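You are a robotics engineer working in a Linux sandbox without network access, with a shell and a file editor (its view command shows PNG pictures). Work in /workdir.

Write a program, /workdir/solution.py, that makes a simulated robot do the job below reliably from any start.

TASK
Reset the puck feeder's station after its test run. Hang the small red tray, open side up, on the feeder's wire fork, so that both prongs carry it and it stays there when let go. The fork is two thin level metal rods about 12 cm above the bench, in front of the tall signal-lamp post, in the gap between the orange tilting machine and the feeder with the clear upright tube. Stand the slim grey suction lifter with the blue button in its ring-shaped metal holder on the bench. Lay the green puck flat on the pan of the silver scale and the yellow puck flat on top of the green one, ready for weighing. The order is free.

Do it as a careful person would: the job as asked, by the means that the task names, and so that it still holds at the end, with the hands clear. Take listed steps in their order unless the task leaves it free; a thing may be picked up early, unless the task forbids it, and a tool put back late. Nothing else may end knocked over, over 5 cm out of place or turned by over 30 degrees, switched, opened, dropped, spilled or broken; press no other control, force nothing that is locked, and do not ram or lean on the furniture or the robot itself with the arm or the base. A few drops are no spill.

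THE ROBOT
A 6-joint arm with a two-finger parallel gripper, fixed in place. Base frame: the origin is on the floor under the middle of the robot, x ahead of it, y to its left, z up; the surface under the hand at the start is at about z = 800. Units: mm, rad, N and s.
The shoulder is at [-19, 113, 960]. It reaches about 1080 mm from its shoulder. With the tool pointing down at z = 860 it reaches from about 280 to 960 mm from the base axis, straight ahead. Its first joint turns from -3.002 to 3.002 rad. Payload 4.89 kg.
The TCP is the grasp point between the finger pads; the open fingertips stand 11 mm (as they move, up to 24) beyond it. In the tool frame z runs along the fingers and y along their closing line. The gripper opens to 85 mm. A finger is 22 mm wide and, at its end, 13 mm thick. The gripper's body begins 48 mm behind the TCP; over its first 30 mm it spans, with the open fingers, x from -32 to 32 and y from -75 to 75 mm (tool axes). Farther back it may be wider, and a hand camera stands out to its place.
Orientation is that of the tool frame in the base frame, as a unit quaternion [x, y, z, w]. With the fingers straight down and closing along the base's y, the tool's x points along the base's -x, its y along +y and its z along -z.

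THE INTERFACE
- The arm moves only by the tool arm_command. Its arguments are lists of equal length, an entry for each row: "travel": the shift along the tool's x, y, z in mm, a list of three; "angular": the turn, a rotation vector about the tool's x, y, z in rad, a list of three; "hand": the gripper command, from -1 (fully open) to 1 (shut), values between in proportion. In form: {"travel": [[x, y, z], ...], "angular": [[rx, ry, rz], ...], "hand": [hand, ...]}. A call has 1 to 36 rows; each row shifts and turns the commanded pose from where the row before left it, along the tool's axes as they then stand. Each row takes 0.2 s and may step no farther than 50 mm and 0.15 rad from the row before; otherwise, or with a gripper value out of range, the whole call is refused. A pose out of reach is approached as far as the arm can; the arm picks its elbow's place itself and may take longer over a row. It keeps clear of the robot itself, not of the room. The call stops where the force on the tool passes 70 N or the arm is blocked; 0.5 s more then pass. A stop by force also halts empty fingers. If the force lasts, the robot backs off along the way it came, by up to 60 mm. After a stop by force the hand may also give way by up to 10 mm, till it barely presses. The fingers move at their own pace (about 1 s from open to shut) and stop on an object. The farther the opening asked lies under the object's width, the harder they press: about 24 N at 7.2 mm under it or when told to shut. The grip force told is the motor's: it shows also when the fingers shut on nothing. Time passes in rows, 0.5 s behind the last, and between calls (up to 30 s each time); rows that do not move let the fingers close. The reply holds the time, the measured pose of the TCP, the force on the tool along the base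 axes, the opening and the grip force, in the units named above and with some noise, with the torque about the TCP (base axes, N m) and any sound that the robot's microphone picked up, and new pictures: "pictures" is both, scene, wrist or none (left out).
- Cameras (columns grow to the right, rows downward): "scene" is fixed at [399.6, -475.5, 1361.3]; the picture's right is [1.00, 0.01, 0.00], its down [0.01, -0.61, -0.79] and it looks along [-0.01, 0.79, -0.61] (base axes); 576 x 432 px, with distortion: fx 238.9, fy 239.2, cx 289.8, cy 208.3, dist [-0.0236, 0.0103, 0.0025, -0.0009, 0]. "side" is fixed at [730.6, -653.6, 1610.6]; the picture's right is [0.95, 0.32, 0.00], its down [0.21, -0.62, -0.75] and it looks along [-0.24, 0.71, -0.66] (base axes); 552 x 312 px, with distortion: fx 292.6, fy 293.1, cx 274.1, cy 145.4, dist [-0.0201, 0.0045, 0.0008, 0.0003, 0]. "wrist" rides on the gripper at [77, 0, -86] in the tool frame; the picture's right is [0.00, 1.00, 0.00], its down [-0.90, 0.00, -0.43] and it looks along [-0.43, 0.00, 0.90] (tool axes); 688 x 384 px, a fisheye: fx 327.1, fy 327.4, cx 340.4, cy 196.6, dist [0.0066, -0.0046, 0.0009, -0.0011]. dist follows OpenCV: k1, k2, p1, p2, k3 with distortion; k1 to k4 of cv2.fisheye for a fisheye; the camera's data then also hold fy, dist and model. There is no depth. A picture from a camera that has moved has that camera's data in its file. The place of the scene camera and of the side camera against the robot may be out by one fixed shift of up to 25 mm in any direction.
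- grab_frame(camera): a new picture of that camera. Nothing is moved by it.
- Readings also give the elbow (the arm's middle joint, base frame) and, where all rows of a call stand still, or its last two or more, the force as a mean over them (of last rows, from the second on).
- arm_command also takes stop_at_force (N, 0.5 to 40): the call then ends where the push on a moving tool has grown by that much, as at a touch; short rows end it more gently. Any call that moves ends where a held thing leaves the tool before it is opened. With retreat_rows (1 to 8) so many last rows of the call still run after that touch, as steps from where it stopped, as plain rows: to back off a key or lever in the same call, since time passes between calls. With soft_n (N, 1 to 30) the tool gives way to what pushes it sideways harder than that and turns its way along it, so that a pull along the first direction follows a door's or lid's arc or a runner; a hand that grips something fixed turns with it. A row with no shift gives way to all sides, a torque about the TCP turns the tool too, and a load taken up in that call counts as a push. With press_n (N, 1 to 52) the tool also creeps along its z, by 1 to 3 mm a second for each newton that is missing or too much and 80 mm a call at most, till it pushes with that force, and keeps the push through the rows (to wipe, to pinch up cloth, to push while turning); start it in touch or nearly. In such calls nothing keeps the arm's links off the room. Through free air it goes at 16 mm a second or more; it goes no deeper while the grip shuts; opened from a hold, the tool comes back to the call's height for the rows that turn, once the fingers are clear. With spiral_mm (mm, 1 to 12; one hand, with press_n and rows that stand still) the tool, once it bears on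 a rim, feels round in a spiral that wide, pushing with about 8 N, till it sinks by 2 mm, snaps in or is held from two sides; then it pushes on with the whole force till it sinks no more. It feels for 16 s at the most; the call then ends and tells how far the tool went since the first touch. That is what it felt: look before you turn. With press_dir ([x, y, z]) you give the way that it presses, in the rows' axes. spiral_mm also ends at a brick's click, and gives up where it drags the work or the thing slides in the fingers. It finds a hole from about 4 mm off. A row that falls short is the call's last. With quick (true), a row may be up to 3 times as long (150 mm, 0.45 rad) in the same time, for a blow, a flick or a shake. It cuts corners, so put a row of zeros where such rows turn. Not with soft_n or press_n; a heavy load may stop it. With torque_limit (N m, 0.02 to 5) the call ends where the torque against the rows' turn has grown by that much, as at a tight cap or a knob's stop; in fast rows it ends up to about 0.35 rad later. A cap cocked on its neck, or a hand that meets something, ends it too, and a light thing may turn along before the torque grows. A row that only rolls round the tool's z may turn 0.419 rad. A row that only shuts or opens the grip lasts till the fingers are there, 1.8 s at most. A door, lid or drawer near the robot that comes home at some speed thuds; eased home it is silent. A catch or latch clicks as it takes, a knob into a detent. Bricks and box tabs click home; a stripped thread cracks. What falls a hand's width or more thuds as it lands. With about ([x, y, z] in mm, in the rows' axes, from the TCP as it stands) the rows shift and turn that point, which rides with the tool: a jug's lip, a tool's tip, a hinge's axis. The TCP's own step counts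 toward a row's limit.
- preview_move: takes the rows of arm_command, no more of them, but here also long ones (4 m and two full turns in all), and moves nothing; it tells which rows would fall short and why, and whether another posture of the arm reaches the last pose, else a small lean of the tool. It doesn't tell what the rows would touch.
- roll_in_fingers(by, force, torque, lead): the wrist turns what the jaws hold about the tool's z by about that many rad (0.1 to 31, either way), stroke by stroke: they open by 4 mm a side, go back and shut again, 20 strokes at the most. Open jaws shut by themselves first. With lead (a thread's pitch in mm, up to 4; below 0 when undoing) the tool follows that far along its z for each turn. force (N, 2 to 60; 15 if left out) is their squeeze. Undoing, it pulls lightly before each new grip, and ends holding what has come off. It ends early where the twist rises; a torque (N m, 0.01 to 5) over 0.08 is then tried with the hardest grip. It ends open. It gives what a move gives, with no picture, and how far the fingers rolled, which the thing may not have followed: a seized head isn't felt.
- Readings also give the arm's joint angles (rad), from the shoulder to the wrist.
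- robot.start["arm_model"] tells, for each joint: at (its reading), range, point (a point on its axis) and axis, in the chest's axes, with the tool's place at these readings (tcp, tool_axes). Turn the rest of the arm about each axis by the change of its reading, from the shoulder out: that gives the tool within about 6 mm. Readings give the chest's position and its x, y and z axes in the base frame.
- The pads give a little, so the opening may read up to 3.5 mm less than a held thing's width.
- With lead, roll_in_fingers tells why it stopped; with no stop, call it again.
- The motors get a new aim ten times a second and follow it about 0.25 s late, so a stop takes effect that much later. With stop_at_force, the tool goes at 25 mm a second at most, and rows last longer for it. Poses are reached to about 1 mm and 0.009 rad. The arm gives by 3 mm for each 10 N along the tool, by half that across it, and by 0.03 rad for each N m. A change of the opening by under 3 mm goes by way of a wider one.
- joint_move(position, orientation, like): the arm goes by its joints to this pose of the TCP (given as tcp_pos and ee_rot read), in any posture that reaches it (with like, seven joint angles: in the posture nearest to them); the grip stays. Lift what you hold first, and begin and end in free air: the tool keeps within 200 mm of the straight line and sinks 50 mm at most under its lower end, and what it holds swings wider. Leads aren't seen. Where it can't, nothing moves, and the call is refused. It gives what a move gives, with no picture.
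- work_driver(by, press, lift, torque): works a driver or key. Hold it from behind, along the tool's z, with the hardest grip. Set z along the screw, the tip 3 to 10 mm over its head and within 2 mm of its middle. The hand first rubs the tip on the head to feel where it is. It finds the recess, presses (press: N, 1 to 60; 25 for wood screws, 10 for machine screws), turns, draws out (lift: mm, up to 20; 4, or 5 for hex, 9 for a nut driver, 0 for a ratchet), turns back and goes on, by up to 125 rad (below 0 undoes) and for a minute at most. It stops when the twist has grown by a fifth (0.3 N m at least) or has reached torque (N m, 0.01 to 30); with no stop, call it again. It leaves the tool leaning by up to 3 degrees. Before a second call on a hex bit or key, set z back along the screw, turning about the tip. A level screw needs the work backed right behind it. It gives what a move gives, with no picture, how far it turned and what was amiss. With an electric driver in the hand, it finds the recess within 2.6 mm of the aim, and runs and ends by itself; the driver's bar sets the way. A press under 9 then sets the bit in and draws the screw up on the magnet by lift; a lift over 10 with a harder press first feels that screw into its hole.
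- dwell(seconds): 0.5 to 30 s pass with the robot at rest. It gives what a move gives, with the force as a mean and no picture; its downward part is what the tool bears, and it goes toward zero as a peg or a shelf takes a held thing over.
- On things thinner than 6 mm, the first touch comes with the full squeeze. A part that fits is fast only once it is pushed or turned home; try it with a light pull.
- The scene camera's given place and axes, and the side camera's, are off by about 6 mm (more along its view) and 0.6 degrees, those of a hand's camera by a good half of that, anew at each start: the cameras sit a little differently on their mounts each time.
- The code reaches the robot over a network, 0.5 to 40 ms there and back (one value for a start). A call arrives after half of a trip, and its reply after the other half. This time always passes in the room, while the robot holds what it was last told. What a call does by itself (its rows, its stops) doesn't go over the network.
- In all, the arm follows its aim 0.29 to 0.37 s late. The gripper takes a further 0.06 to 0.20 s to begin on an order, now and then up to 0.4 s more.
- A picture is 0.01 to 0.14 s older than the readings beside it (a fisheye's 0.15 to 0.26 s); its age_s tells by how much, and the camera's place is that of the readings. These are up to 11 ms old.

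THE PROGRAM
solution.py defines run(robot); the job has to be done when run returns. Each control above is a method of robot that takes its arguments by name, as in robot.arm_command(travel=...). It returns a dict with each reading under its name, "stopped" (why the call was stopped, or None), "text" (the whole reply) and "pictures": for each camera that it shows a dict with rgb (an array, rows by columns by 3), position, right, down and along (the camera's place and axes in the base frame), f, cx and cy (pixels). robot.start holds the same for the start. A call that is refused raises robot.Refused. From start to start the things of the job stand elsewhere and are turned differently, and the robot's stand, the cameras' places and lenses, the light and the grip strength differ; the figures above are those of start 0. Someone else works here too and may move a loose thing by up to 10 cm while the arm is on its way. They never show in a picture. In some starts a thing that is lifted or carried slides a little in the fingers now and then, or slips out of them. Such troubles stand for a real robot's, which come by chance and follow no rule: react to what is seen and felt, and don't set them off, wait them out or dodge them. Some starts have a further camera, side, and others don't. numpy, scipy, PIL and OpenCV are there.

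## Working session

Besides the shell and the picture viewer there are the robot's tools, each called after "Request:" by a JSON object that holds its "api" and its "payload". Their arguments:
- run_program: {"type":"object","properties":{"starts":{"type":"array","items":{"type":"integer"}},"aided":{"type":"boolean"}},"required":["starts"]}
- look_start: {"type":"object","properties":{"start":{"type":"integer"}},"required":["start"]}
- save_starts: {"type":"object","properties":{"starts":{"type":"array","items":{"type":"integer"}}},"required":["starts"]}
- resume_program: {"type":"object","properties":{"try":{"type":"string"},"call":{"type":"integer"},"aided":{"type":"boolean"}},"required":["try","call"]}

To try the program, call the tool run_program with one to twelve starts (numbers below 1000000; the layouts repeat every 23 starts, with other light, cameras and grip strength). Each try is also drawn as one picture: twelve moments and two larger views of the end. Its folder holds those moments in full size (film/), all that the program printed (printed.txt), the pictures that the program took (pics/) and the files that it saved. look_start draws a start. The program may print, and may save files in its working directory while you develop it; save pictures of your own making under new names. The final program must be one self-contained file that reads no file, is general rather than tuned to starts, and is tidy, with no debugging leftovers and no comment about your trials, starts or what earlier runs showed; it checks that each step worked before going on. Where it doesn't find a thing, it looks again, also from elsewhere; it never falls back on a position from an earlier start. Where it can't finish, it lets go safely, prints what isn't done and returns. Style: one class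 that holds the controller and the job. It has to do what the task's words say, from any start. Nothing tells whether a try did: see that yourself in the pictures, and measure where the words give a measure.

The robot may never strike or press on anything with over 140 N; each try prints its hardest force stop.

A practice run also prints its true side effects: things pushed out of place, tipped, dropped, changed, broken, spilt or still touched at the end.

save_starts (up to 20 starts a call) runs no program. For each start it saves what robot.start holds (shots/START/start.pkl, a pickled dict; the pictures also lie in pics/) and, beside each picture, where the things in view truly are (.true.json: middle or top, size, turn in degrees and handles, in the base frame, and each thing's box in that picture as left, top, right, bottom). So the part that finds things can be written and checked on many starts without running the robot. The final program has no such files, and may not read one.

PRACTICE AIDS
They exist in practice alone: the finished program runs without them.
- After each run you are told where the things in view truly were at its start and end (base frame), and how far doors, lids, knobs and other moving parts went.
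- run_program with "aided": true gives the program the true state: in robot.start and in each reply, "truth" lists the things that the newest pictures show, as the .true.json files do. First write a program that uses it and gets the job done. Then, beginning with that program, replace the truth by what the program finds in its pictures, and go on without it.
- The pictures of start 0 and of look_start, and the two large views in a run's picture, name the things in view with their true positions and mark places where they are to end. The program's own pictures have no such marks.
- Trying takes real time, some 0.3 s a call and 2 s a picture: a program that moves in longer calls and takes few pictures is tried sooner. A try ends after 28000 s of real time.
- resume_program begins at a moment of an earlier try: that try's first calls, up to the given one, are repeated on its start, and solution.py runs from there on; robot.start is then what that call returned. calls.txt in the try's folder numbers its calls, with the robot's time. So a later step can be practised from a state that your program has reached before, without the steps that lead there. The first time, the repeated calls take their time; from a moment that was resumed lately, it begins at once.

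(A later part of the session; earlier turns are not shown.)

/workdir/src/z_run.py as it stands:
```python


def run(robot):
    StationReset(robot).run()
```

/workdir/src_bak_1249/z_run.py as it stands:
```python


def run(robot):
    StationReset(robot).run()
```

View /tmp/m.png

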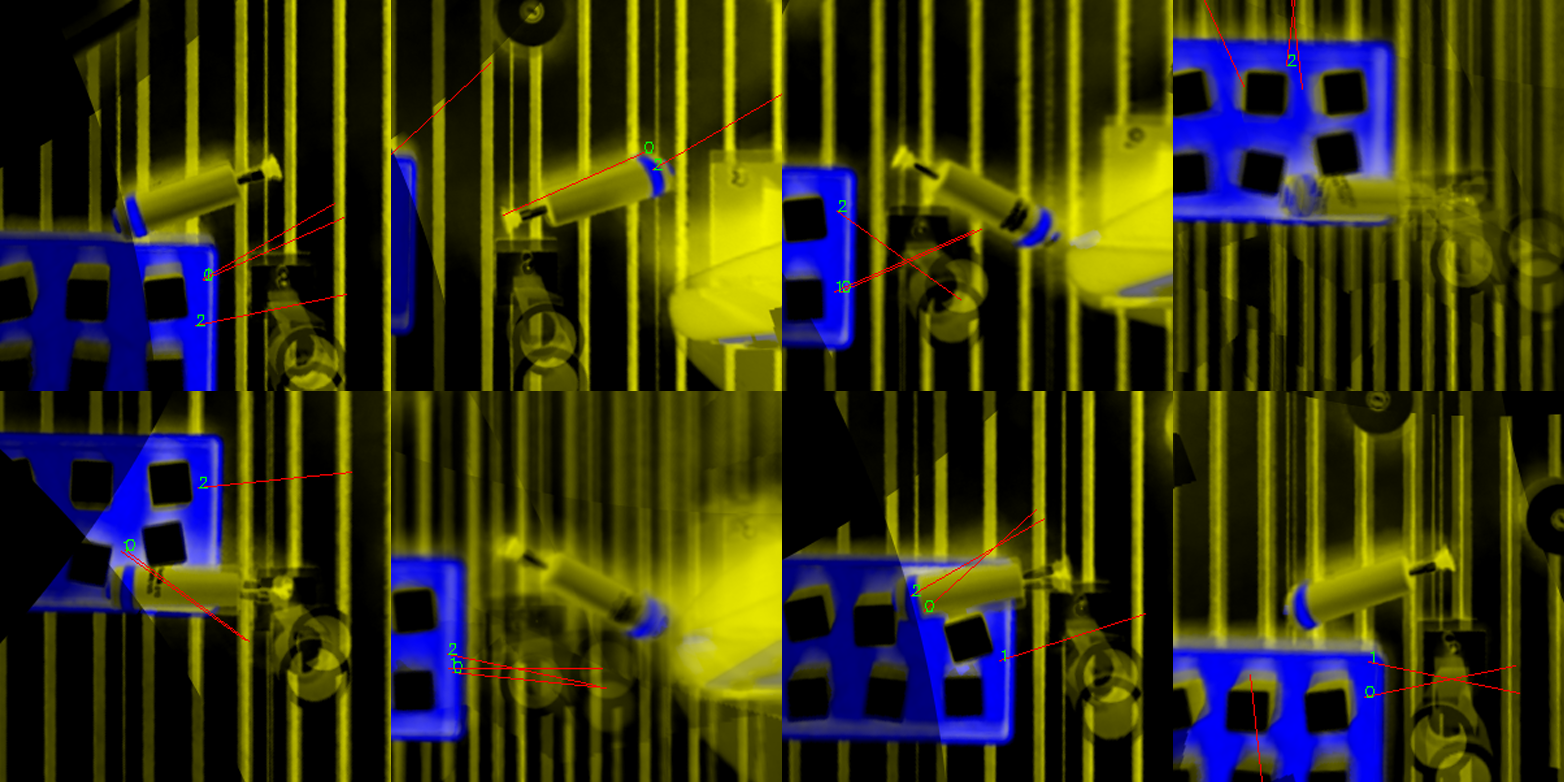

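```bash
cd /workdir && ls && cat build.sh && wc -l src/* dev/* && cat src/a_geometry.py
```

```text
__pycache__
build.sh
cal.py
cal0.npy
cam.py
dev
grid.py
kin.py
mont.py
pics
runs
shots
solution.py
src
src_bak_1249
start0
tab.py
tab2.py
#!/bin/bash
# usage: build.sh [tail file]
cd /workdir
cat src/a_geometry.py src/b_vision.py src/c_control.py ${1:-src/z_run.py} > solution.py
python3 -m py_compile solution.py && wc -l solution.py
   309 src/a_geometry.py
   376 src/b_vision.py
   700 src/c_control.py
     4 src/z_run.py
    55 dev/base.py
    20 dev/e1.py
    36 dev/e10.py
    13 dev/e11.py
    40 dev/e12.py
    29 dev/e2.py
    20 dev/e20.py
    14 dev/e21.py
    18 dev/e22.py
    30 dev/e23.py
    12 dev/e24.py
    23 dev/e25.py
    36 dev/e3.py
    31 dev/e4.py
    17 dev/e5.py
    12 dev/e6.py
    13 dev/e7.py
    17 dev/e8.py
    12 dev/e9.py
     8 dev/ed.py
    50 dev/lib.py
    74 dev/log.py
     4 dev/show.sh
    18 dev/t0.py
    24 dev/t1.py
    14 dev/t_lie.py
    17 dev/tri.py
  2046 total
"""Reset the puck feeder's station: lifter into its holder, pucks onto the scale, tray onto the fork.

Lengths are in mm and angles in rad.  A tool pose is (x, y, z, heading, lean): the fingers close
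along a level line, and their tips lean from straight down toward the heading, away from the hand
camera.  The pose of a thing is a 4 x 4 matrix with its origin in the middle of its underside.
The station's own frame has its origin under the fork, x away from the robot and y along the
bench's slots toward the fence; where that frame lies is found anew in the pictures.
"""
import contextlib
import functools
import itertools
from types import SimpleNamespace

import cv2
import numpy as np
from scipy.optimize import least_squares
from scipy.spatial.transform import Rotation

DEG = np.pi / 180
BENCH = 800.0
FULLY_OPEN = 85.0
CAMERA_AT = np.array([77.0, 0.0, -86.0])
LOOKOUT_HEIGHT = 1270.0
MAST_SWING = 108 * DEG  # of the first joint, to the right, where the arm meets the mast on its stand
SIGHT_ANGLE = 17 * DEG  # from the tool's z to a line of sight that passes clear of the fingers


# ---------------------------------------------------------------- geometry

def unit(vector):
    return vector / np.maximum(np.linalg.norm(vector, axis=-1, keepdims=True), 1e-9)


def wrap(angle):
    return (angle + np.pi) % (2 * np.pi) - np.pi


def frame(position=(0, 0, 0), turn=(0, 0, 0)):
    """The 4 x 4 pose with this position and rotation vector."""
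    matrix = np.eye(4)
    matrix[:3, :3] = Rotation.from_rotvec(np.array(turn, float)).as_matrix()
    matrix[:3, 3] = position
    return matrix


def apply(matrix, points):
    return np.asarray(points, float) @ matrix[:3, :3].T + matrix[:3, 3]


def heading_of(matrix, column=0):
    return np.arctan2(matrix[1, column], matrix[0, column])


def slant_of(matrix):
    """The angle between a thing's own z and the vertical."""
    return np.arccos(np.clip(matrix[2, 2], -1, 1))


def tool_axes(poses):
    """The rotation matrices of tool poses."""
    poses = np.asarray(poses, float)
    ch, sh, cl, sl = np.cos(poses[..., 3]), np.sin(poses[..., 3]), np.cos(poses[..., 4]), np.sin(poses[..., 4])
    rows = [[-ch * cl, -sh, ch * sl], [-sh * cl, ch, sh * sl], [-sl, 0 * sl, -cl]]
    return np.stack([np.stack(row, -1) for row in rows], -2)


def tool_frame(pose):
    matrix = frame(pose[:3])
    matrix[:3, :3] = tool_axes(pose)
    return matrix


def shifted(pose, back=0.0, up=0.0):
    """Tool poses drawn back along the fingers and raised."""
    result = np.array(pose, float)
    result[..., :3] += np.array([0, 0, up]) - back * tool_axes(pose)[..., 2]
    return result


def aimed(point, headings, leans, back=0.0):
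    """Tool poses at every heading and lean whose fingers point at this point, `back` short of it."""
    heading, lean = (values.ravel() for values in np.meshgrid(headings, leans, indexing="ij"))
    poses = np.c_[np.tile(point, (len(lean), 1)), heading, lean]
    return shifted(poses, np.resize(back, len(lean))[:, None])


def interpolate(corners, step, turn_step):
    """Tool poses along a polyline, in steps no longer than those given."""
    poses = [corners[0]]
    for a, b in zip(corners, corners[1:]):
        count = max(np.linalg.norm(b[:3] - a[:3]) / step, np.linalg.norm(b[3:] - a[3:]) / turn_step, 1)
        poses += list(np.linspace(a, b, int(np.ceil(count)) + 1)[1:])
    return np.array(poses)


def prism(place, size, radius=0.0):
    """A solid about the middle of `place` whose edges along z are rounded."""
    return place, np.array(size, float) / 2, radius


def block(x, y, z, radius=0.0):
    """An upright solid between these bounds."""
    return prism(frame(np.mean([x, y, z], 1)), np.ptp([x, y, z], 1), radius)


def placed(place, solid):
    """A solid that is given in the frame `place`, in the base frame."""
    return (place @ solid[0], *solid[1:])


def distance_to(solid, points):
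    place, half, radius = solid
    local = np.abs((points - place[:3, 3]) @ place[:3, :3]) - half
    x, y, z = local[..., 0] + radius, local[..., 1] + radius, local[..., 2]
    flat = np.hypot(np.maximum(x, 0), np.maximum(y, 0)) + np.minimum(np.maximum(x, y), 0) - radius
    return np.hypot(np.maximum(flat, 0), np.maximum(z, 0)) + np.minimum(np.maximum(flat, z), 0)


def room_among(solids, centres, radii, ample=40.0):
    """For each set of balls the least distance from these solids, up to `ample`."""
    room = np.full(len(centres), ample)
    for first in range(0, len(centres), 256):
        batch = slice(first, first + 256)
        low, high = centres[batch].min(0) - radii[:, None] - ample, centres[batch].max(0) + radii[:, None] + ample
        for place, half, radius in solids:
            extent = np.abs(place[:3, :3]) @ half
            near = ((low < place[:3, 3] + extent) & (high > place[:3, 3] - extent)).all(1)
            if near.any():
                gaps = distance_to((place, half, radius), centres[batch, near]) - radii[near]
                room[batch] = np.minimum(room[batch], gaps.min(1))
    return room


def outline(size, radius, heights):
    """Points round a rounded rectangle, or a circle, at each of these heights."""
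    angle = (np.arange(48) + 0.5) * np.pi / 24
    ring = np.c_[np.cos(angle), np.sin(angle)]
    ring = radius * ring + np.sign(ring) * (np.array(size) / 2 - radius)
    return np.array([[x, y, z] for z in heights for x, y in ring])


def circle(radius, *heights):
    return outline((2 * radius, 2 * radius), radius, heights)


def finger_reach(opening):
    """How far the fingertips stand beyond the TCP."""
    return np.sqrt(57 ** 2 - (opening / 2 - 6) ** 2) - 33


def floor_grips(point, headings, leans, width):
    """Tool poses whose shut fingertips reach just past a point of the floor and stay just above it."""
    tips = aimed(point, headings, leans)
    sine = np.sin(tips[:, 4])
    tips[:, :3] += np.c_[10 * sine * np.cos(tips[:, 3]), 10 * sine * np.sin(tips[:, 3]), 3 + 11 * np.abs(sine)]
    return shifted(tips, finger_reach(width))


def hand_balls(opening):
    """Balls (x, y, z, radius) that cover the hand, in the tool frame; the fingers come first."""
    half, tip = opening / 2, finger_reach(opening)
    balls = [(x, s * (half + 6.5), tip - z, 7) for s in (-1, 1) for x in (-5, 5) for z in (7, 19, 31)]
    for s in (-1, 1):
        balls += [(0, s * (half + 16), tip - 57, 16), (0, s * (half / 2 + 18), -55, 19), (0, s * 20, -80, 21),
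                  (0, s * 70, -42, 8), (0, s * 66, -66, 8), (0, s * 62, -95, 9)]
        balls += [(-53, s * 15, z, 2) for z in (-89, -110, -130)]
    balls += [(0, 0, z, 39) for z in (-115, -145, -175, -205, -235, -262)]
    return np.array(balls + [(84, 0, -100, 21), (55, 0, -120, 10)], float)


FINGER_BALLS = 12


# ---------------------------------------------------------------- the station and its things

CRADLE = frame((-137, -136, 1057), (0, 41 * DEG, 0))
FIXTURES = {
    "cradle": prism(CRADLE, (167, 314, 60)),
    "cradle flange": prism(CRADLE @ frame((0, -79, 38)), (72, 72, 18), 36),
    "cradle gearbox": prism(frame((-137, -328, 1057), (90 * DEG, 0, 0)), (102, 102, 72), 51),
    "cradle motor": block((-203, -118), (-368, -300), (850, 1090), 15),
    "cradle upright": block((-222, -50), (-330, -295), (800, 930)),
    "cradle neck": block((-190, -90), (-330, -295), (930, 1060)),
    "cradle far upright": block((-222, -62), (25, 60), (800, 1060)),
    "cradle hose": block((-60, 40), (-20, 85), (800, 865), 20),
    "cradle frame": block((-222, -50), (-330, 60), (800, 845)),
    "cradle foot": block((-233, -38), (-352, 75), (800, 814)),
    "feeder head": block((39, 340), (-40, 40), (1033, 1078)),
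    "feeder sensor": block((88, 125), (-58, -40), (1030, 1055)),
    "feeder tube": block((43, 113), (-35, 35), (1078, 1260), 35),
    "feeder column": block((132, 245), (-48, 48), (800, 1035)),
    "feeder foot": block((72, 312), (-98, 98), (800, 814)),
    "feeder handle": block((130, 230), (-137, -60), (800, 848)),
    "fork": block((-32, 32), (-71, 78), (920, 931)),
    "lamp post": block((-5, 40), (82, 125), (800, 1800)),
    "fence": block((-400, 1000), (150, 200), (800, 1250)),
    "rack": block((335, 700), (-150, 100), (800, 1150)),
    "pocket table": block((266, 620), (-540, -230), (970, 990)),
    "pocket table load": block((280, 620), (-520, -245), (990, 1030)),
    "pocket table foot": block((322, 620), (-515, -225), (800, 970)),
    "pocket table cable": prism(frame((279, -281, 845), (0, -40 * DEG, 0)), (26, 26, 110), 13),
    "pocket table cable loop": block((234, 320), (-320, -252), (882, 970), 15),
    "pendant": block((224, 480), (-797, -688), (800, 1015)),
    "pendant foot": block((282, 430), (-740, -648), (800, 900)),
    "holder": block((101, 147), (-798, -748), (800, 867), 15),
    "holder foot": block((102, 146), (-764, -720), (800, 809)),
}
LOOSE_THINGS_BOUND = block((-400, 330), (-1000, -150), (800, 945))
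BENCH_EDGE = -365.0
WORK_AREA = (-420, 400), (-1090, 120)
SPARE_AREA = (-260, 180), (-640, -400)
OPEN_MIDDLE = 50, -500
LONGEST_CARRY = 1800.0  # the cost of a route above which a thing is first set down nearer to its goal
HUBS = list(itertools.product((-230, -90, 50, 140), (-300, -440, -560)))
SURVEY = [  # what is looked at (x, y), from how far, at what heading and slant in degrees
    (-150, -470, 420, 80, 15), (130, -330, 420, 40, 25), (140, -560, 400, -50, 10), (124, -775, 330, 5, 42),
    (124, -775, 330, -100, 5), (-250, -700, 400, -75, 15), (-250, -660, 400, 20, 0)]
WIDE_SURVEY = [
    (-280, -380, 380, 60, 30), (30, -120, 380, 100, 45), (250, -180, 380, 50, 50), (300, -400, 340, 0, 58),
    (280, -600, 380, 10, 40), (200, -900, 420, -50, 35), (-100, -930, 420, -80, 30), (0, -550, 420, 0, 0)]
FORK_VIEWS = [  # tool poses, with the angles in degrees
    (75, -170, 1000, 110, 35), (45, -150, 1000, 92, 36), (70, -230, 1000, 102, 38), (50, -190, 1030, 95, 30)]

HOLDER_AT = np.array([124.0, -775.0, BENCH])
HOLDER_BORE, HOLDER_RIM = 18.0, 66.0
SEAT_HEIGHT = 8.0  # of the lifter's suction cup above the bench when the holder carries it
PRONG_X, PRONG_TOP, PRONG_TIP_RISE = 29.0, 925.0, 6.0
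FORK_LEAN = 38 * DEG  # at which the hand fits between the cradle's flange and the feeder's head

PUCK_RADIUS, PUCK_HEIGHT = 27.0, 20.0
TRAY_SIZE, TRAY_WALL = (120.0, 90.0, 35.0), 2.8
LIFTER_RADIUS, LIFTER_BAND, LIFTER_HEAD, LIFTER_TOP = 15.0, 118.5, 122.0, 133.0
LIFTER_GRIP = 103.0
SCALE_SIZE, PAN_OFFSET = (170.0, 220.0, 18.0), 18.0

JOB = "lifter", "tray", "green puck", "yellow puck"
MOST_TRIES = 15
CARRIERS = {  # what a thing comes close to when it is put where it belongs
    "lifter": ("holder", "holder foot", "bench"), "tray": ("fork",),
    "green puck": ("scale", "bench"), "yellow puck": ("scale", "green puck"),
}
SIZES = {  # overall size and the radius of the upright edges
    "lifter": ((31, 31, LIFTER_TOP), 15.5),
    "yellow puck": ((54, 54, PUCK_HEIGHT), PUCK_RADIUS),
    "green puck": ((54, 54, PUCK_HEIGHT), PUCK_RADIUS),
    "tray": (TRAY_SIZE, 8.5),
    "scale": (SCALE_SIZE, 15.0),
    "block tray": ((200, 140, 25), 8.0),
}
SUPPORTS = {  # heights above the bench at which a thing's underside may rest
    "green puck": (0, SCALE_SIZE[2], SCALE_SIZE[2] + PUCK_HEIGHT),
    "yellow puck": (0, SCALE_SIZE[2], SCALE_SIZE[2] + PUCK_HEIGHT),
    "tray": (0, PRONG_TOP - BENCH),
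    "block tray": (0,),
}
GRIPS = {  # the opening beforehand, the width when held, and how far that may be off
    "lifter": (60.0, 30.0, 3.5), "green puck": (76.0, 53.5, 4.0), "yellow puck": (76.0, 53.5, 4.0),
    "tray": (30.0, 3.0, 1.8),
}
GRIP_PLAY = (4, 0.7, 4, 0.01, 0.08, 0.01)  # likely shifts and turns of a load between the pads, in the tool's axes
PUCK = np.r_[circle(PUCK_RADIUS, 1, PUCK_HEIGHT - 1), circle(PUCK_RADIUS - 1, 0, PUCK_HEIGHT)]
LIFTER_BODY = block((-14, 14), (-14, 14), (39, 129), 14)
PARTS = {  # the convex parts whose outlines show in a layer of a picture
    "lifter": [("dark", np.r_[circle(12.5, 33, 129.5), circle(15.1, 36.5, 126)]), ("blue", circle(15.8, 112.5, 122)),
               ("dark", np.r_[circle(9.7, 0, 2), circle(6, 12)]), ("blue", circle(9.2, 132, LIFTER_TOP))],
    "green puck": [("green", PUCK)],
    "yellow puck": [("yellow", PUCK)],
    "tray": [("red", np.r_[outline((120.3, 90.3), 8.5, (2, 34.3)), outline((117, 87), 7, (0,))])],
    "block tray": [("blue", outline((200, 140), 8, (0, 16)))],
}


def middle_of(name, place):
    return apply(place, (0, 0, SIZES[name][0][2] / 2))


def solid_of(name, place):
    size, radius = SIZES[name]
    middle = place.copy()
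    middle[:3, 3] = middle_of(name, place)
    return prism(middle, size, radius)


def grip_poses(name, place, direct):
    """Tool poses that grip a thing at `place`, and the lean liked best.

    The `direct` ones suit the thing's goal; the others are many more and serve to get it out of a corner.
    """
    around, width = np.arange(0, 360, 15) * DEG, GRIPS[name][1]
    if name == "tray":
        x, y = (np.array(TRAY_SIZE[:2]) - TRAY_WALL) / 2
        liked, leans, depth, spots = FORK_LEAN, FORK_LEAN + np.array([0, -2]) * DEG, 13, [(0, -27, -y), (2, 27, y)]
        if not direct:
            liked, leans, depth = 10 * DEG, np.arange(-50, 51, 10) * DEG, 19
            spots = [(turn, 0, side * y) for turn in (0, 2) for side in (-1, 1)]
            spots += [(turn, side * x, 0) for turn in (1, 3) for side in (-1, 1)]
        grips = [aimed(apply(place, (x, y, TRAY_SIZE[2] - depth)), [heading_of(place) + turn * np.pi / 2], leans,
                       finger_reach(width)) for turn, x, y in spots]
        return np.concatenate(grips), liked
    if name != "lifter":
        leans = np.arange(-30, 41, 10) if direct else np.arange(-80, 51, 10)
        return floor_grips(place[:3, 3], around, leans * DEG, width), 0.0
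    if slant_of(place) < 45 * DEG:
        leans = np.arange(5, 46, 10) if direct else np.arange(-75, 76, 10)
        return aimed(apply(place, (0, 0, LIFTER_GRIP)), around, leans * DEG), 25 * DEG
    leans = np.arange(-65, -14, 10) if direct else np.arange(-75, 46, 10)
    headings = heading_of(place, 2) + np.array([0] if direct else [0, np.pi])
    spots = apply(place, [(0, 0, z) for z in ((90,) if direct else (55, 80, 105))]) - (0, 0, LIFTER_RADIUS)
    return np.concatenate([floor_grips(spot, headings, leans * DEG, width) for spot in spots]), -45 * DEG * direct
```

```bash
cd /workdir && cat src/b_vision.py
```

```text
# ---------------------------------------------------------------- pictures

HUES = {  # middle and half range of the hue in degrees, least saturation
    "red": (354, 11, 0.45), "orange": (17, 11, 0.5), "yellow": (45, 13, 0.5),
    "green": (135, 32, 0.35), "blue": (208, 22, 0.4),
}


def project(shot, points):
    """The pixels at which the hand's fisheye shows these points."""
    local = (np.asarray(points, float) - shot.camera[:3, 3]) @ shot.camera[:3, :3]
    across = np.hypot(local[..., 0], local[..., 1]) + 1e-9
    angle = np.arctan2(across, local[..., 2])
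    bent = angle * np.polyval([*shot.dist[::-1], 1], np.minimum(angle, 1.3) ** 2)
    return local[..., :2] * (bent / across)[..., None] * shot.focal + shot.centre


def local_rays(shot, pixels):
    """The directions of pixels in the camera's own axes."""
    flat = (np.asarray(pixels, float) - shot.centre) / shot.focal
    bent = angle = np.linalg.norm(flat, axis=-1, keepdims=True) + 1e-9
    for _ in range(4):
        angle = bent / np.polyval([*shot.dist[::-1], 1], angle ** 2)
    return np.concatenate([flat / bent * np.sin(angle), np.cos(angle)], -1)


def sample(image, pixels):
    """The image's values at these pixels, and zero outside it."""
    pixels = np.asarray(pixels, np.float32)
    grid = pixels.reshape(-1, pixels.shape[-2], 2)
    return cv2.remap(image, grid, None, cv2.INTER_LINEAR).reshape(pixels.shape[:-1])


def clear_view(shot):
    """1 where the picture shows the room, 0 on the hand and outside the lens's circle."""
    mask = np.zeros(shot.rgb.shape[:2], np.uint8)
    cv2.circle(mask, tuple(int(c) for c in shot.centre), int(1.06 * shot.focal[0]), 1, -1)
    half, tip = shot.opening / 2, finger_reach(shot.opening)
    parts = [((-11, 11), (half, half + 9), (tip - 38, tip)),
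             ((-14, 14), (half + 1, half + 15), (tip - 46, tip - 24)),
             ((-20, 20), (half + 1, half + 33), (tip - 72, tip - 44)),
             ((-20, 20), (2, half + 10), (-90, tip - 62)),
             ((-7, 7), (60, 79), (-95, -35))]
    for side, bounds in itertools.product((-1, 1), parts):
        corners = np.array(list(itertools.product(*bounds))) * (1, side, 1)
        pixels = project(shot, apply(shot.tool, corners))
        cv2.fillConvexPoly(mask, cv2.convexHull(np.round(pixels).astype(np.int32)), 0)
    return cv2.erode(mask, np.ones((9, 9), np.uint8), borderValue=0).astype(np.float32)


def white_level(shots):
    """The colour of the bright grey bench, to take out exposure and colour cast."""
    pixels = np.concatenate([shot.rgb[shot.clear > 0][::7] for shot in shots]).astype(np.float32)
    top = pixels.max(1)
    return np.median(pixels[(top > np.median(top)) & (top < 245) & (np.ptp(pixels, axis=1) < 0.3 * top)], axis=0)


def layer(shot, kind):
    """How much each pixel looks like a colour of HUES, 'bright', 'dark' or 'edges'."""
    if kind not in shot.layers:
        rgb = shot.rgb.astype(np.float32) / shot.white
        if kind == "bright":
            image = rgb.mean(2)
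        elif kind == "dark":
            image = np.clip(1 - rgb.max(2), 0, 1)
        elif kind == "edges":
            grey = np.log(cv2.GaussianBlur(rgb.mean(2), (0, 0), 0.8) + 0.15)
            image = np.clip(np.hypot(cv2.Sobel(grey, -1, 1, 0), cv2.Sobel(grey, -1, 0, 1)) * 2 - 0.15, 0, 1)
        else:
            hue, saturation, value = cv2.split(cv2.cvtColor(cv2.GaussianBlur(rgb, (0, 0), 0.6), cv2.COLOR_RGB2HSV))
            middle, span, least = HUES[kind]
            off = np.abs((hue - middle + 180) % 360 - 180)
            core = ((off < span) & (saturation > least) & (value > 0.17)).astype(np.uint8)
            chroma = saturation * value * (off < span + 12)
            near = cv2.dilate(chroma * core, np.ones((5, 5), np.uint8))
            image = np.clip(chroma / np.maximum(near, 0.1), 0, 1) * (near > 0)
        shot.layers[kind] = image.astype(np.float32)
    return shot.layers[kind]


def mean_over(shots, kind, points, least=1):
    """A layer's mean over the pictures that show these points, and how many do."""
    total = count = 0
    for shot in shots:
        pixels = project(shot, points)
        seen = sample(shot.clear, pixels)
        total, count = total + seen * sample(layer(shot, kind), pixels), count + seen
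    return total / np.maximum(count, least), count


def plane(place, x, y, z, step):
    """A level grid of points in the frame `place`: rows along its y, columns along its x."""
    gx, gy = np.meshgrid(np.arange(x[0], x[1] + 1e-6, step), np.arange(y[0], y[1] + 1e-6, step))
    return apply(place, np.stack([gx, gy, np.full_like(gx, z)], -1))


def slot_heading(shots):
    """The direction across the bench's slots, away from the robot."""
    angles, weights = [], []
    for shot in shots:
        grid = plane(frame(shot.camera[:3, 3] * (1, 1, 0)), (-350, 350), (-350, 350), BENCH, 2.0)
        pixels = project(shot, grid)
        image = cv2.GaussianBlur(sample(layer(shot, "bright"), pixels), (0, 0), 1.0)
        seen = cv2.erode(sample(shot.clear, pixels), np.ones((9, 9), np.uint8)) > 0.9
        slope = cv2.Scharr(image, -1, 1, 0) + 1j * cv2.Scharr(image, -1, 0, 1)
        doubled = cv2.blur((slope ** 2).real, (9, 9)) + 1j * cv2.blur((slope ** 2).imag, (9, 9))
        angles.append(np.angle(doubled[seen]))
        weights.append(np.sqrt(np.abs(doubled[seen])))
    angles, weights = np.concatenate(angles), np.concatenate(weights)
    counts, edges = np.histogram(angles, 90, (-np.pi, np.pi), weights=weights)
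    best = edges[counts.argmax()] + np.pi / 90
    for width in (6 * DEG, 4 * DEG, 3 * DEG, 3 * DEG):
        off = wrap(angles - best)
        best += np.average(off, weights=weights * np.exp(-(off / width) ** 2))
    return wrap(best) / 2


def mount_error(shots):
    """How the hand camera truly sits against its given place, from features seen in several pictures."""
    sift = cv2.SIFT_create(contrastThreshold=0.015, enable_precise_upscale=True)
    features = []
    for shot in shots:
        grey = np.clip(150 * layer(shot, "bright"), 0, 255).astype(np.uint8)
        keys, codes = sift.detectAndCompute(grey, cv2.erode(shot.clear, np.ones((9, 9))).astype(np.uint8))
        features.append((local_rays(shot, [key.pt for key in keys]), np.sqrt(codes / codes.sum(1, keepdims=True))))
    places = np.array([shot.given for shot in shots])
    matches = []
    for (i, (rays_i, codes_i)), (j, (rays_j, codes_j)) in itertools.combinations(enumerate(features), 2):
        unlike = 1 - codes_i @ codes_j.T
        partner, (best, second) = unlike.argmin(1), np.partition(unlike, 1, axis=1)[:, :2].T
        u, v = rays_i @ places[i, :3, :3].T, rays_j[partner] @ places[j, :3, :3].T
        base, normal = places[j, :3, 3] - places[i, :3, 3], np.cross(u, v)
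        spread = np.linalg.norm(normal, axis=1) + 1e-9
        ranges = np.array([(np.cross(base, w) * normal).sum(1) / spread ** 2 for w in (v, u)])
        good = ((unlike.argmin(0)[partner] == np.arange(len(u))) & (best < 0.7 * second) & (spread > 0.08)
                & (ranges.min(0) > 100) & (ranges.max(0) < 900) & (np.abs(normal @ base) < 20 * spread)
                & (places[i, 2, 3] + ranges[0] * u[:, 2] > BENCH - 20))
        matches += [(i, j, *rays_i[k], *rays_j[partner[k]], np.hypot(*ranges[:, k])) for k in np.flatnonzero(good)]
    if len(matches) < 40:
        return np.eye(4)
    matches = np.array(matches)
    first, second = matches[:, :2].astype(int).T

    def misses(error):
        true = places @ frame(error[:3], error[3:])
        u = np.einsum("nij,nj->ni", true[first, :3, :3], matches[:, 2:5])
        v = np.einsum("nij,nj->ni", true[second, :3, :3], matches[:, 5:8])
        gap = ((true[second, :3, 3] - true[first, :3, 3]) * unit(np.cross(u, v))).sum(1)
        return np.r_[gap / matches[:, 8] / 0.001, error[:3] / 4, error[3:] / 0.007]

    error = np.zeros(6)
    for scale in (5, 2, 1):
        error = least_squares(misses, error, loss="cauchy", f_scale=scale, x_scale=[1] * 3 + [0.003] * 3).x
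    return frame(error[:3], error[3:])


def stencil(size, radius, step, bands, turn=0.0):
    """A filter that weighs bands (from, to, weight) of the distance outward from a rounded rectangle."""
    reach = step * np.ceil((np.hypot(*size) / 2 + bands[-1][1]) / step)
    grid = plane(frame(turn=(0, 0, -turn)), (-reach, reach), (-reach, reach), 0, step)
    outward = distance_to(prism(np.eye(4), (*size, 1e4), radius), grid)
    masks = [(outward >= low) & (outward < high) for low, high, _ in bands]
    return sum(band[2] * mask / mask.sum() for band, mask in zip(bands, masks)).astype(np.float32)


def best_match(image, grid, kernel):
    """The point of the grid at which a filter answers most, and that answer."""
    answer = cv2.filter2D(image.astype(np.float32), -1, kernel)
    row, column = np.unravel_index(answer.argmax(), answer.shape)
    near = np.s_[max(row - 2, 0):row + 3, max(column - 2, 0):column + 3]
    weights = np.maximum(answer[near] - np.median(answer[near]), 1e-9)
    return np.average(grid[near].reshape(-1, 3), 0, weights.ravel()), answer.max()


def holder_ring(shots, station, reach, step):
    """The middle of the holder's bright rim, and how plainly it shows."""
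    x, y, _ = HOLDER_AT
    grid = plane(station, (x - reach, x + reach), (y - reach, y + reach), BENCH + HOLDER_RIM, step)
    bright, _ = mean_over(shots, "bright", grid)
    ring = stencil((2 * HOLDER_BORE,) * 2, HOLDER_BORE, step, [(-5, -1, -0.6), (0.5, 3.5, 1), (5, 9, -0.4)])
    return best_match(bright, grid, ring)


def in_sight(shot, points, screens):
    """Which points none of these solids hides from the camera."""
    rays = points[:, None] + unit(shot.camera[:3, 3] - points)[:, None] * np.geomspace(4, 140, 16)[:, None]
    return np.all([distance_to(solid, rays).min(1) > 0 for solid in screens], axis=0)


def outline_edges(shot, kind, body, place, reach, screens):
    """Points of a convex body's outline, their normals, and the nearby edge pixels (nan where none shows)."""
    sight = apply(place, body) - shot.camera[:3, 3]
    ahead = unit(sight.mean(0))
    flat = sight @ np.linalg.svd(ahead[None])[2][1:].T / np.maximum(sight @ ahead, 1)[:, None]
    order = cv2.convexHull(flat.astype(np.float32), returnPoints=False).ravel()
    order = np.r_[order, order[0]]
    along = np.r_[0, np.cumsum(np.linalg.norm(np.diff(flat[order], axis=0), axis=1))]
    marks = np.linspace(0, along[-1], int(np.clip(along[-1] * shot.focal[0] / 3, 16, 120)), endpoint=False)
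    points = np.stack([np.interp(marks, along, column) for column in body[order].T], -1)
    pixels = project(shot, apply(place, points))
    normals = unit(np.roll(pixels, 1, 0) - np.roll(pixels, -1, 0))[:, ::-1] * (1, -1)
    normals *= np.sign((normals * (pixels - pixels.mean(0))).sum())
    steps = np.arange(-reach - 2, reach + 2.1, 0.5)
    probes = pixels[:, None] + steps[:, None] * normals[:, None]
    seen = (sample(shot.clear, probes).min(1) > 0.9) & in_sight(shot, apply(place, points), screens)
    values = sample(layer(shot, kind), probes)
    drop = cv2.filter2D(values, -1, np.array([[1, 1, 1, 1, 0, -1, -1, -1, -1]], np.float32) / 4)[:, 3:-3]
    steps = steps[3:-3]
    peak = (drop * (1 - 0.3 * np.abs(steps) / reach))[:, 1:-1].argmax(1) + 1
    before, top, after = (drop[np.arange(len(peak)), peak + k] for k in (-1, 0, 1))
    offset = steps[peak] + np.clip(0.25 * (before - after) / np.minimum(before - 2 * top + after, -1e-6), -0.5, 0.5)
    offset[top < 0.15] = np.nan
    return points[seen], normals[seen], (pixels + offset[:, None] * normals)[seen]


def fit_outline(shots, name, place, pivot, spread, screens=()):
    """Fit a thing's outline to the pictures, starting from `place`.

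    `spread` holds its likely shifts along and turns about the axes of `pivot`; zero holds one fixed.
    Returns the pose and the share of the outline in view that lies on an edge.
    """
    spread, relative = np.array(spread, float), np.linalg.inv(pivot) @ place
    basis = np.diag(spread)[spread > 0]
    values = np.zeros(len(basis))

    def pose_of(values):
        change = values @ basis
        return pivot @ frame(change[:3], change[3:]) @ relative

    def misses(values):
        pose = pose_of(values)
        return np.concatenate([((project(shot, apply(pose, points)) - edges) * normals).sum(1)
                               for shot, points, normals, edges in found])

    def costs(values):
        off = np.nan_to_num(misses(values))
        return np.r_[off / (1 + (3 * off / reach) ** 2) ** 0.35, values]

    ranges = [np.linalg.norm(shot.camera[:3, 3] - place[:3, 3]) for shot in shots]
    middle = apply(place, [(0, 0, SIZES[name][0][2] / 2)])
    hidden = [sample(shot.clear, project(shot, middle))[0] < 0.5 for shot in shots]
    shots = [shots[k] for k in np.lexsort((ranges, hidden))[:5]]
    zoom = max(250 / min(ranges), 1)
    for reach in np.round(np.array([12, 7, 4, 2]) * zoom):
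        own = [placed(pose_of(values), LIFTER_BODY)] if name == "lifter" else []
        found = [(shot, *outline_edges(shot, kind, body, pose_of(values), reach, [*screens, *own]))
                 for shot in shots for kind, body in PARTS[name]]
        values = least_squares(costs, values, max_nfev=10).x
    hits = np.abs(misses(values)) < 1.5 * zoom
    return pose_of(values), hits.sum() / max(len(hits), 25)


def flat_matches(shots, kind, name, bands, area, height, turn_step=15):
    """For each turn of a level thing at this height: how well it shows in a layer, and the pose of its middle."""
    size, radius = SIZES[name]
    grid = plane(*area, BENCH + height, 4.0)
    image, _ = mean_over(shots, kind, grid, least=min(len(shots), 2))
    found = []
    for turn in np.arange(0, 180, turn_step) * DEG if size[0] != size[1] else [0.0]:
        middle, answer = best_match(image, grid, stencil(size[:2], radius, 4.0, bands, turn))
        found.append((answer, frame(middle, (0, 0, turn + heading_of(area[0])))))
    return sorted(found, key=lambda match: -match[0])


def find_scale(shots, area):
    """The scale is a smooth plate among the slots; its y points away from the display and the tare button."""
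    answer, place = flat_matches(shots, "edges", "scale", [(-200, -6, -1.5), (-3, 3, 1)], area, SCALE_SIZE[2], 5)[0]
    ends = [mean_over(shots, "edges", plane(place, (-70, 70), (y - 14, y + 14), 0, 2.0))[0].mean() for y in (-86, 86)]
    turn = np.pi if ends[1] > ends[0] else 0.0
    return place @ frame((0, 0, -SCALE_SIZE[2]), (0, 0, turn)) if answer > 0.35 else None


def flat_guesses(shots, name, area, supports):
    """Likely poses of a flat coloured thing at each height that it may rest at, at well different turns."""
    middle, found = 0.7 * SIZES[name][0][2], []
    for support in supports:
        kept = []
        for answer, place in flat_matches(shots, PARTS[name][0][0], name, [(-100, -2, 1), (6, 18, -1)], area,
                                          support + middle):
            if answer > 0.25 and all(abs(place[:3, 0] @ other[:3, 0]) < 0.8 for _, other in kept):
                kept.append((answer, place @ frame((0, 0, -middle))))
        found += kept
    return [place for _, place in sorted(found, key=lambda match: -match[0])]


def distinct(found, count):
    """The best few poses of (score, pose) pairs that lie well apart."""
    kept = []
    for _, place in sorted(found, key=lambda match: -match[0]):
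        if len(kept) < count and all(np.linalg.norm((place - other)[:3, 2:] * (50, 1)) > 15 for other in kept):
            kept.append(place)
    return kept


def standing_guesses(shots, area):
    """Likely poses of the upright lifter: a blue spot on top of a slim dark body."""
    spot_filter = stencil((18, 18), 9, 3.0, [(-9, -1, 1), (5, 15, -1)])
    probes = np.array([[(0, side, z) for z in (45, 62, 80, 98)] for side in (-8, 0, 8)])
    found = []
    for foot in (0, SEAT_HEIGHT):
        grid = plane(*area, BENCH + foot + LIFTER_TOP, 3.0)
        spot = cv2.filter2D(mean_over(shots, "blue", grid, least=min(len(shots), 2))[0], -1, spot_filter).ravel()
        best = np.argsort(spot)[-500:]
        feet = grid.reshape(-1, 3)[best] - (0, 0, LIFTER_TOP)
        dark, _ = mean_over(shots, "dark", feet[:, None, None] + probes)
        band, _ = mean_over(shots, "blue", feet + (0, 0, LIFTER_BAND))
        scores = spot[best] * (dark.mean(2).min(1) + dark.mean(1).min(1)) * (1 + band)
        found += [(scores[k], frame(feet[k])) for k in np.argsort(scores)[-60:]]
    return distinct(found, 3)


def lying_guesses(shots, area):
    """Likely poses of the fallen lifter: a dark body with a blue band round one end and a dark cup at the other."""
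    found, half = [], LIFTER_TOP / 2
    for height, slope in ((LIFTER_RADIUS + 1, 0.0), (LIFTER_RADIUS + 13, -0.15)):
        grid = plane(*area, BENCH + height + 3, 3.0)
        dark, blue = (mean_over(shots, kind, grid, least=min(len(shots), 2))[0] for kind in ("dark", "blue"))
        for turn in np.arange(0, 360, 6) * DEG:
            along, aside, _ = plane(frame((half, 0, 0), (0, 0, -turn)), (-72, 72), (-72, 72), 0, 3.0).transpose(2, 0, 1)

            def patch(image, start, end, left, right):
                mask = (along > start) & (along < end) & (aside > left) & (aside < right)
                return cv2.filter2D(image, -1, (mask / mask.sum()).astype(np.float32))

            body = np.minimum(patch(dark, 37, 108, -13, 0), patch(dark, 37, 108, 0, 13))
            flank = np.maximum(patch(dark, 37, 125, -28, -18), patch(dark, 37, 125, 18, 28))
            cup, neck = patch(dark, 0, 10, -7, 7), patch(dark, 15, 29, -13, 13)
            band = patch(blue, 111, 123, -13, 13) - patch(blue, 50, 103, -11, 11)
            scores = np.maximum(body - 0.7 * flank + 0.3 * cup - 0.6 * neck, 0) * np.sqrt(np.maximum(band, 0))
            middle = frame(grid.reshape(-1, 3)[scores.argmax()] - (0, 0, 3), (0, 0, turn + heading_of(area[0])))
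            found.append((scores.max(), middle @ frame(turn=(0, np.pi / 2 - slope, 0)) @ frame((0, 0, -half))))
    return distinct(found, 3)


def prong_offset(shots, station):
    """How far along the station's x the fork's two bright rods lie from where they are expected, or None."""
    grid = plane(station, (-60, 60), (-54, 20), PRONG_TOP - 0.5, 0.5)
    profile = np.median(mean_over(shots, "bright", grid)[0], 0)
    across = np.linspace(-60, 60, len(profile))
    offsets = np.arange(-20, 20, 0.25)
    rods = [np.interp(offsets + x, across, profile) for x in PRONG_X * np.array([[-1], [1]]).repeat(3) + (0, -4, 4) * 2]
    ridges = np.minimum(rods[0] - (rods[1] + rods[2]) / 2, rods[3] - (rods[4] + rods[5]) / 2)
    return offsets[ridges.argmax()] if ridges.max() > 0.07 else None


def guesses_for(shots, name, area, last):
    """Likely poses of a thing, the likeliest first.  With `last`, it is taken to rest as it did there."""
    if name != "lifter":
        yield from flat_guesses(shots, name, area, SUPPORTS[name] if last is None else [last[2, 3] - BENCH])
        return
    if last is not None:
        yield last
    yield from standing_guesses(shots, area)
    yield from lying_guesses(shots, area)


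def find_thing(shots, name, area, screens, hints, last=None):
    """A thing's pose as these pictures show it, or None."""
    if name == "scale":
        return find_scale(shots, area)
    enough, plain = (0.42, 0.55) if name == "lifter" else (0.5, 0.8)
    best, best_share = None, enough
    for guess in itertools.chain(guesses_for(shots, name, area, last), hints):
        pivot = frame(middle_of(name, guess))
        place, share = fit_outline(shots, name, guess, pivot, (8, 8, 0, 0, 0, 0.15), screens)
        if last is None and share < 0.85:
            free, free_share = fit_outline(shots, name, place, pivot, (8, 8, 8, 0.15, 0.15, 0.15), screens)
            if free_share - 0.1 > share or share < best_share < free_share - 0.03:
                place, share = free, free_share - 0.03
        if share > best_share:
            best, best_share = place, share
        if best_share > plain:
            break
    return best
```

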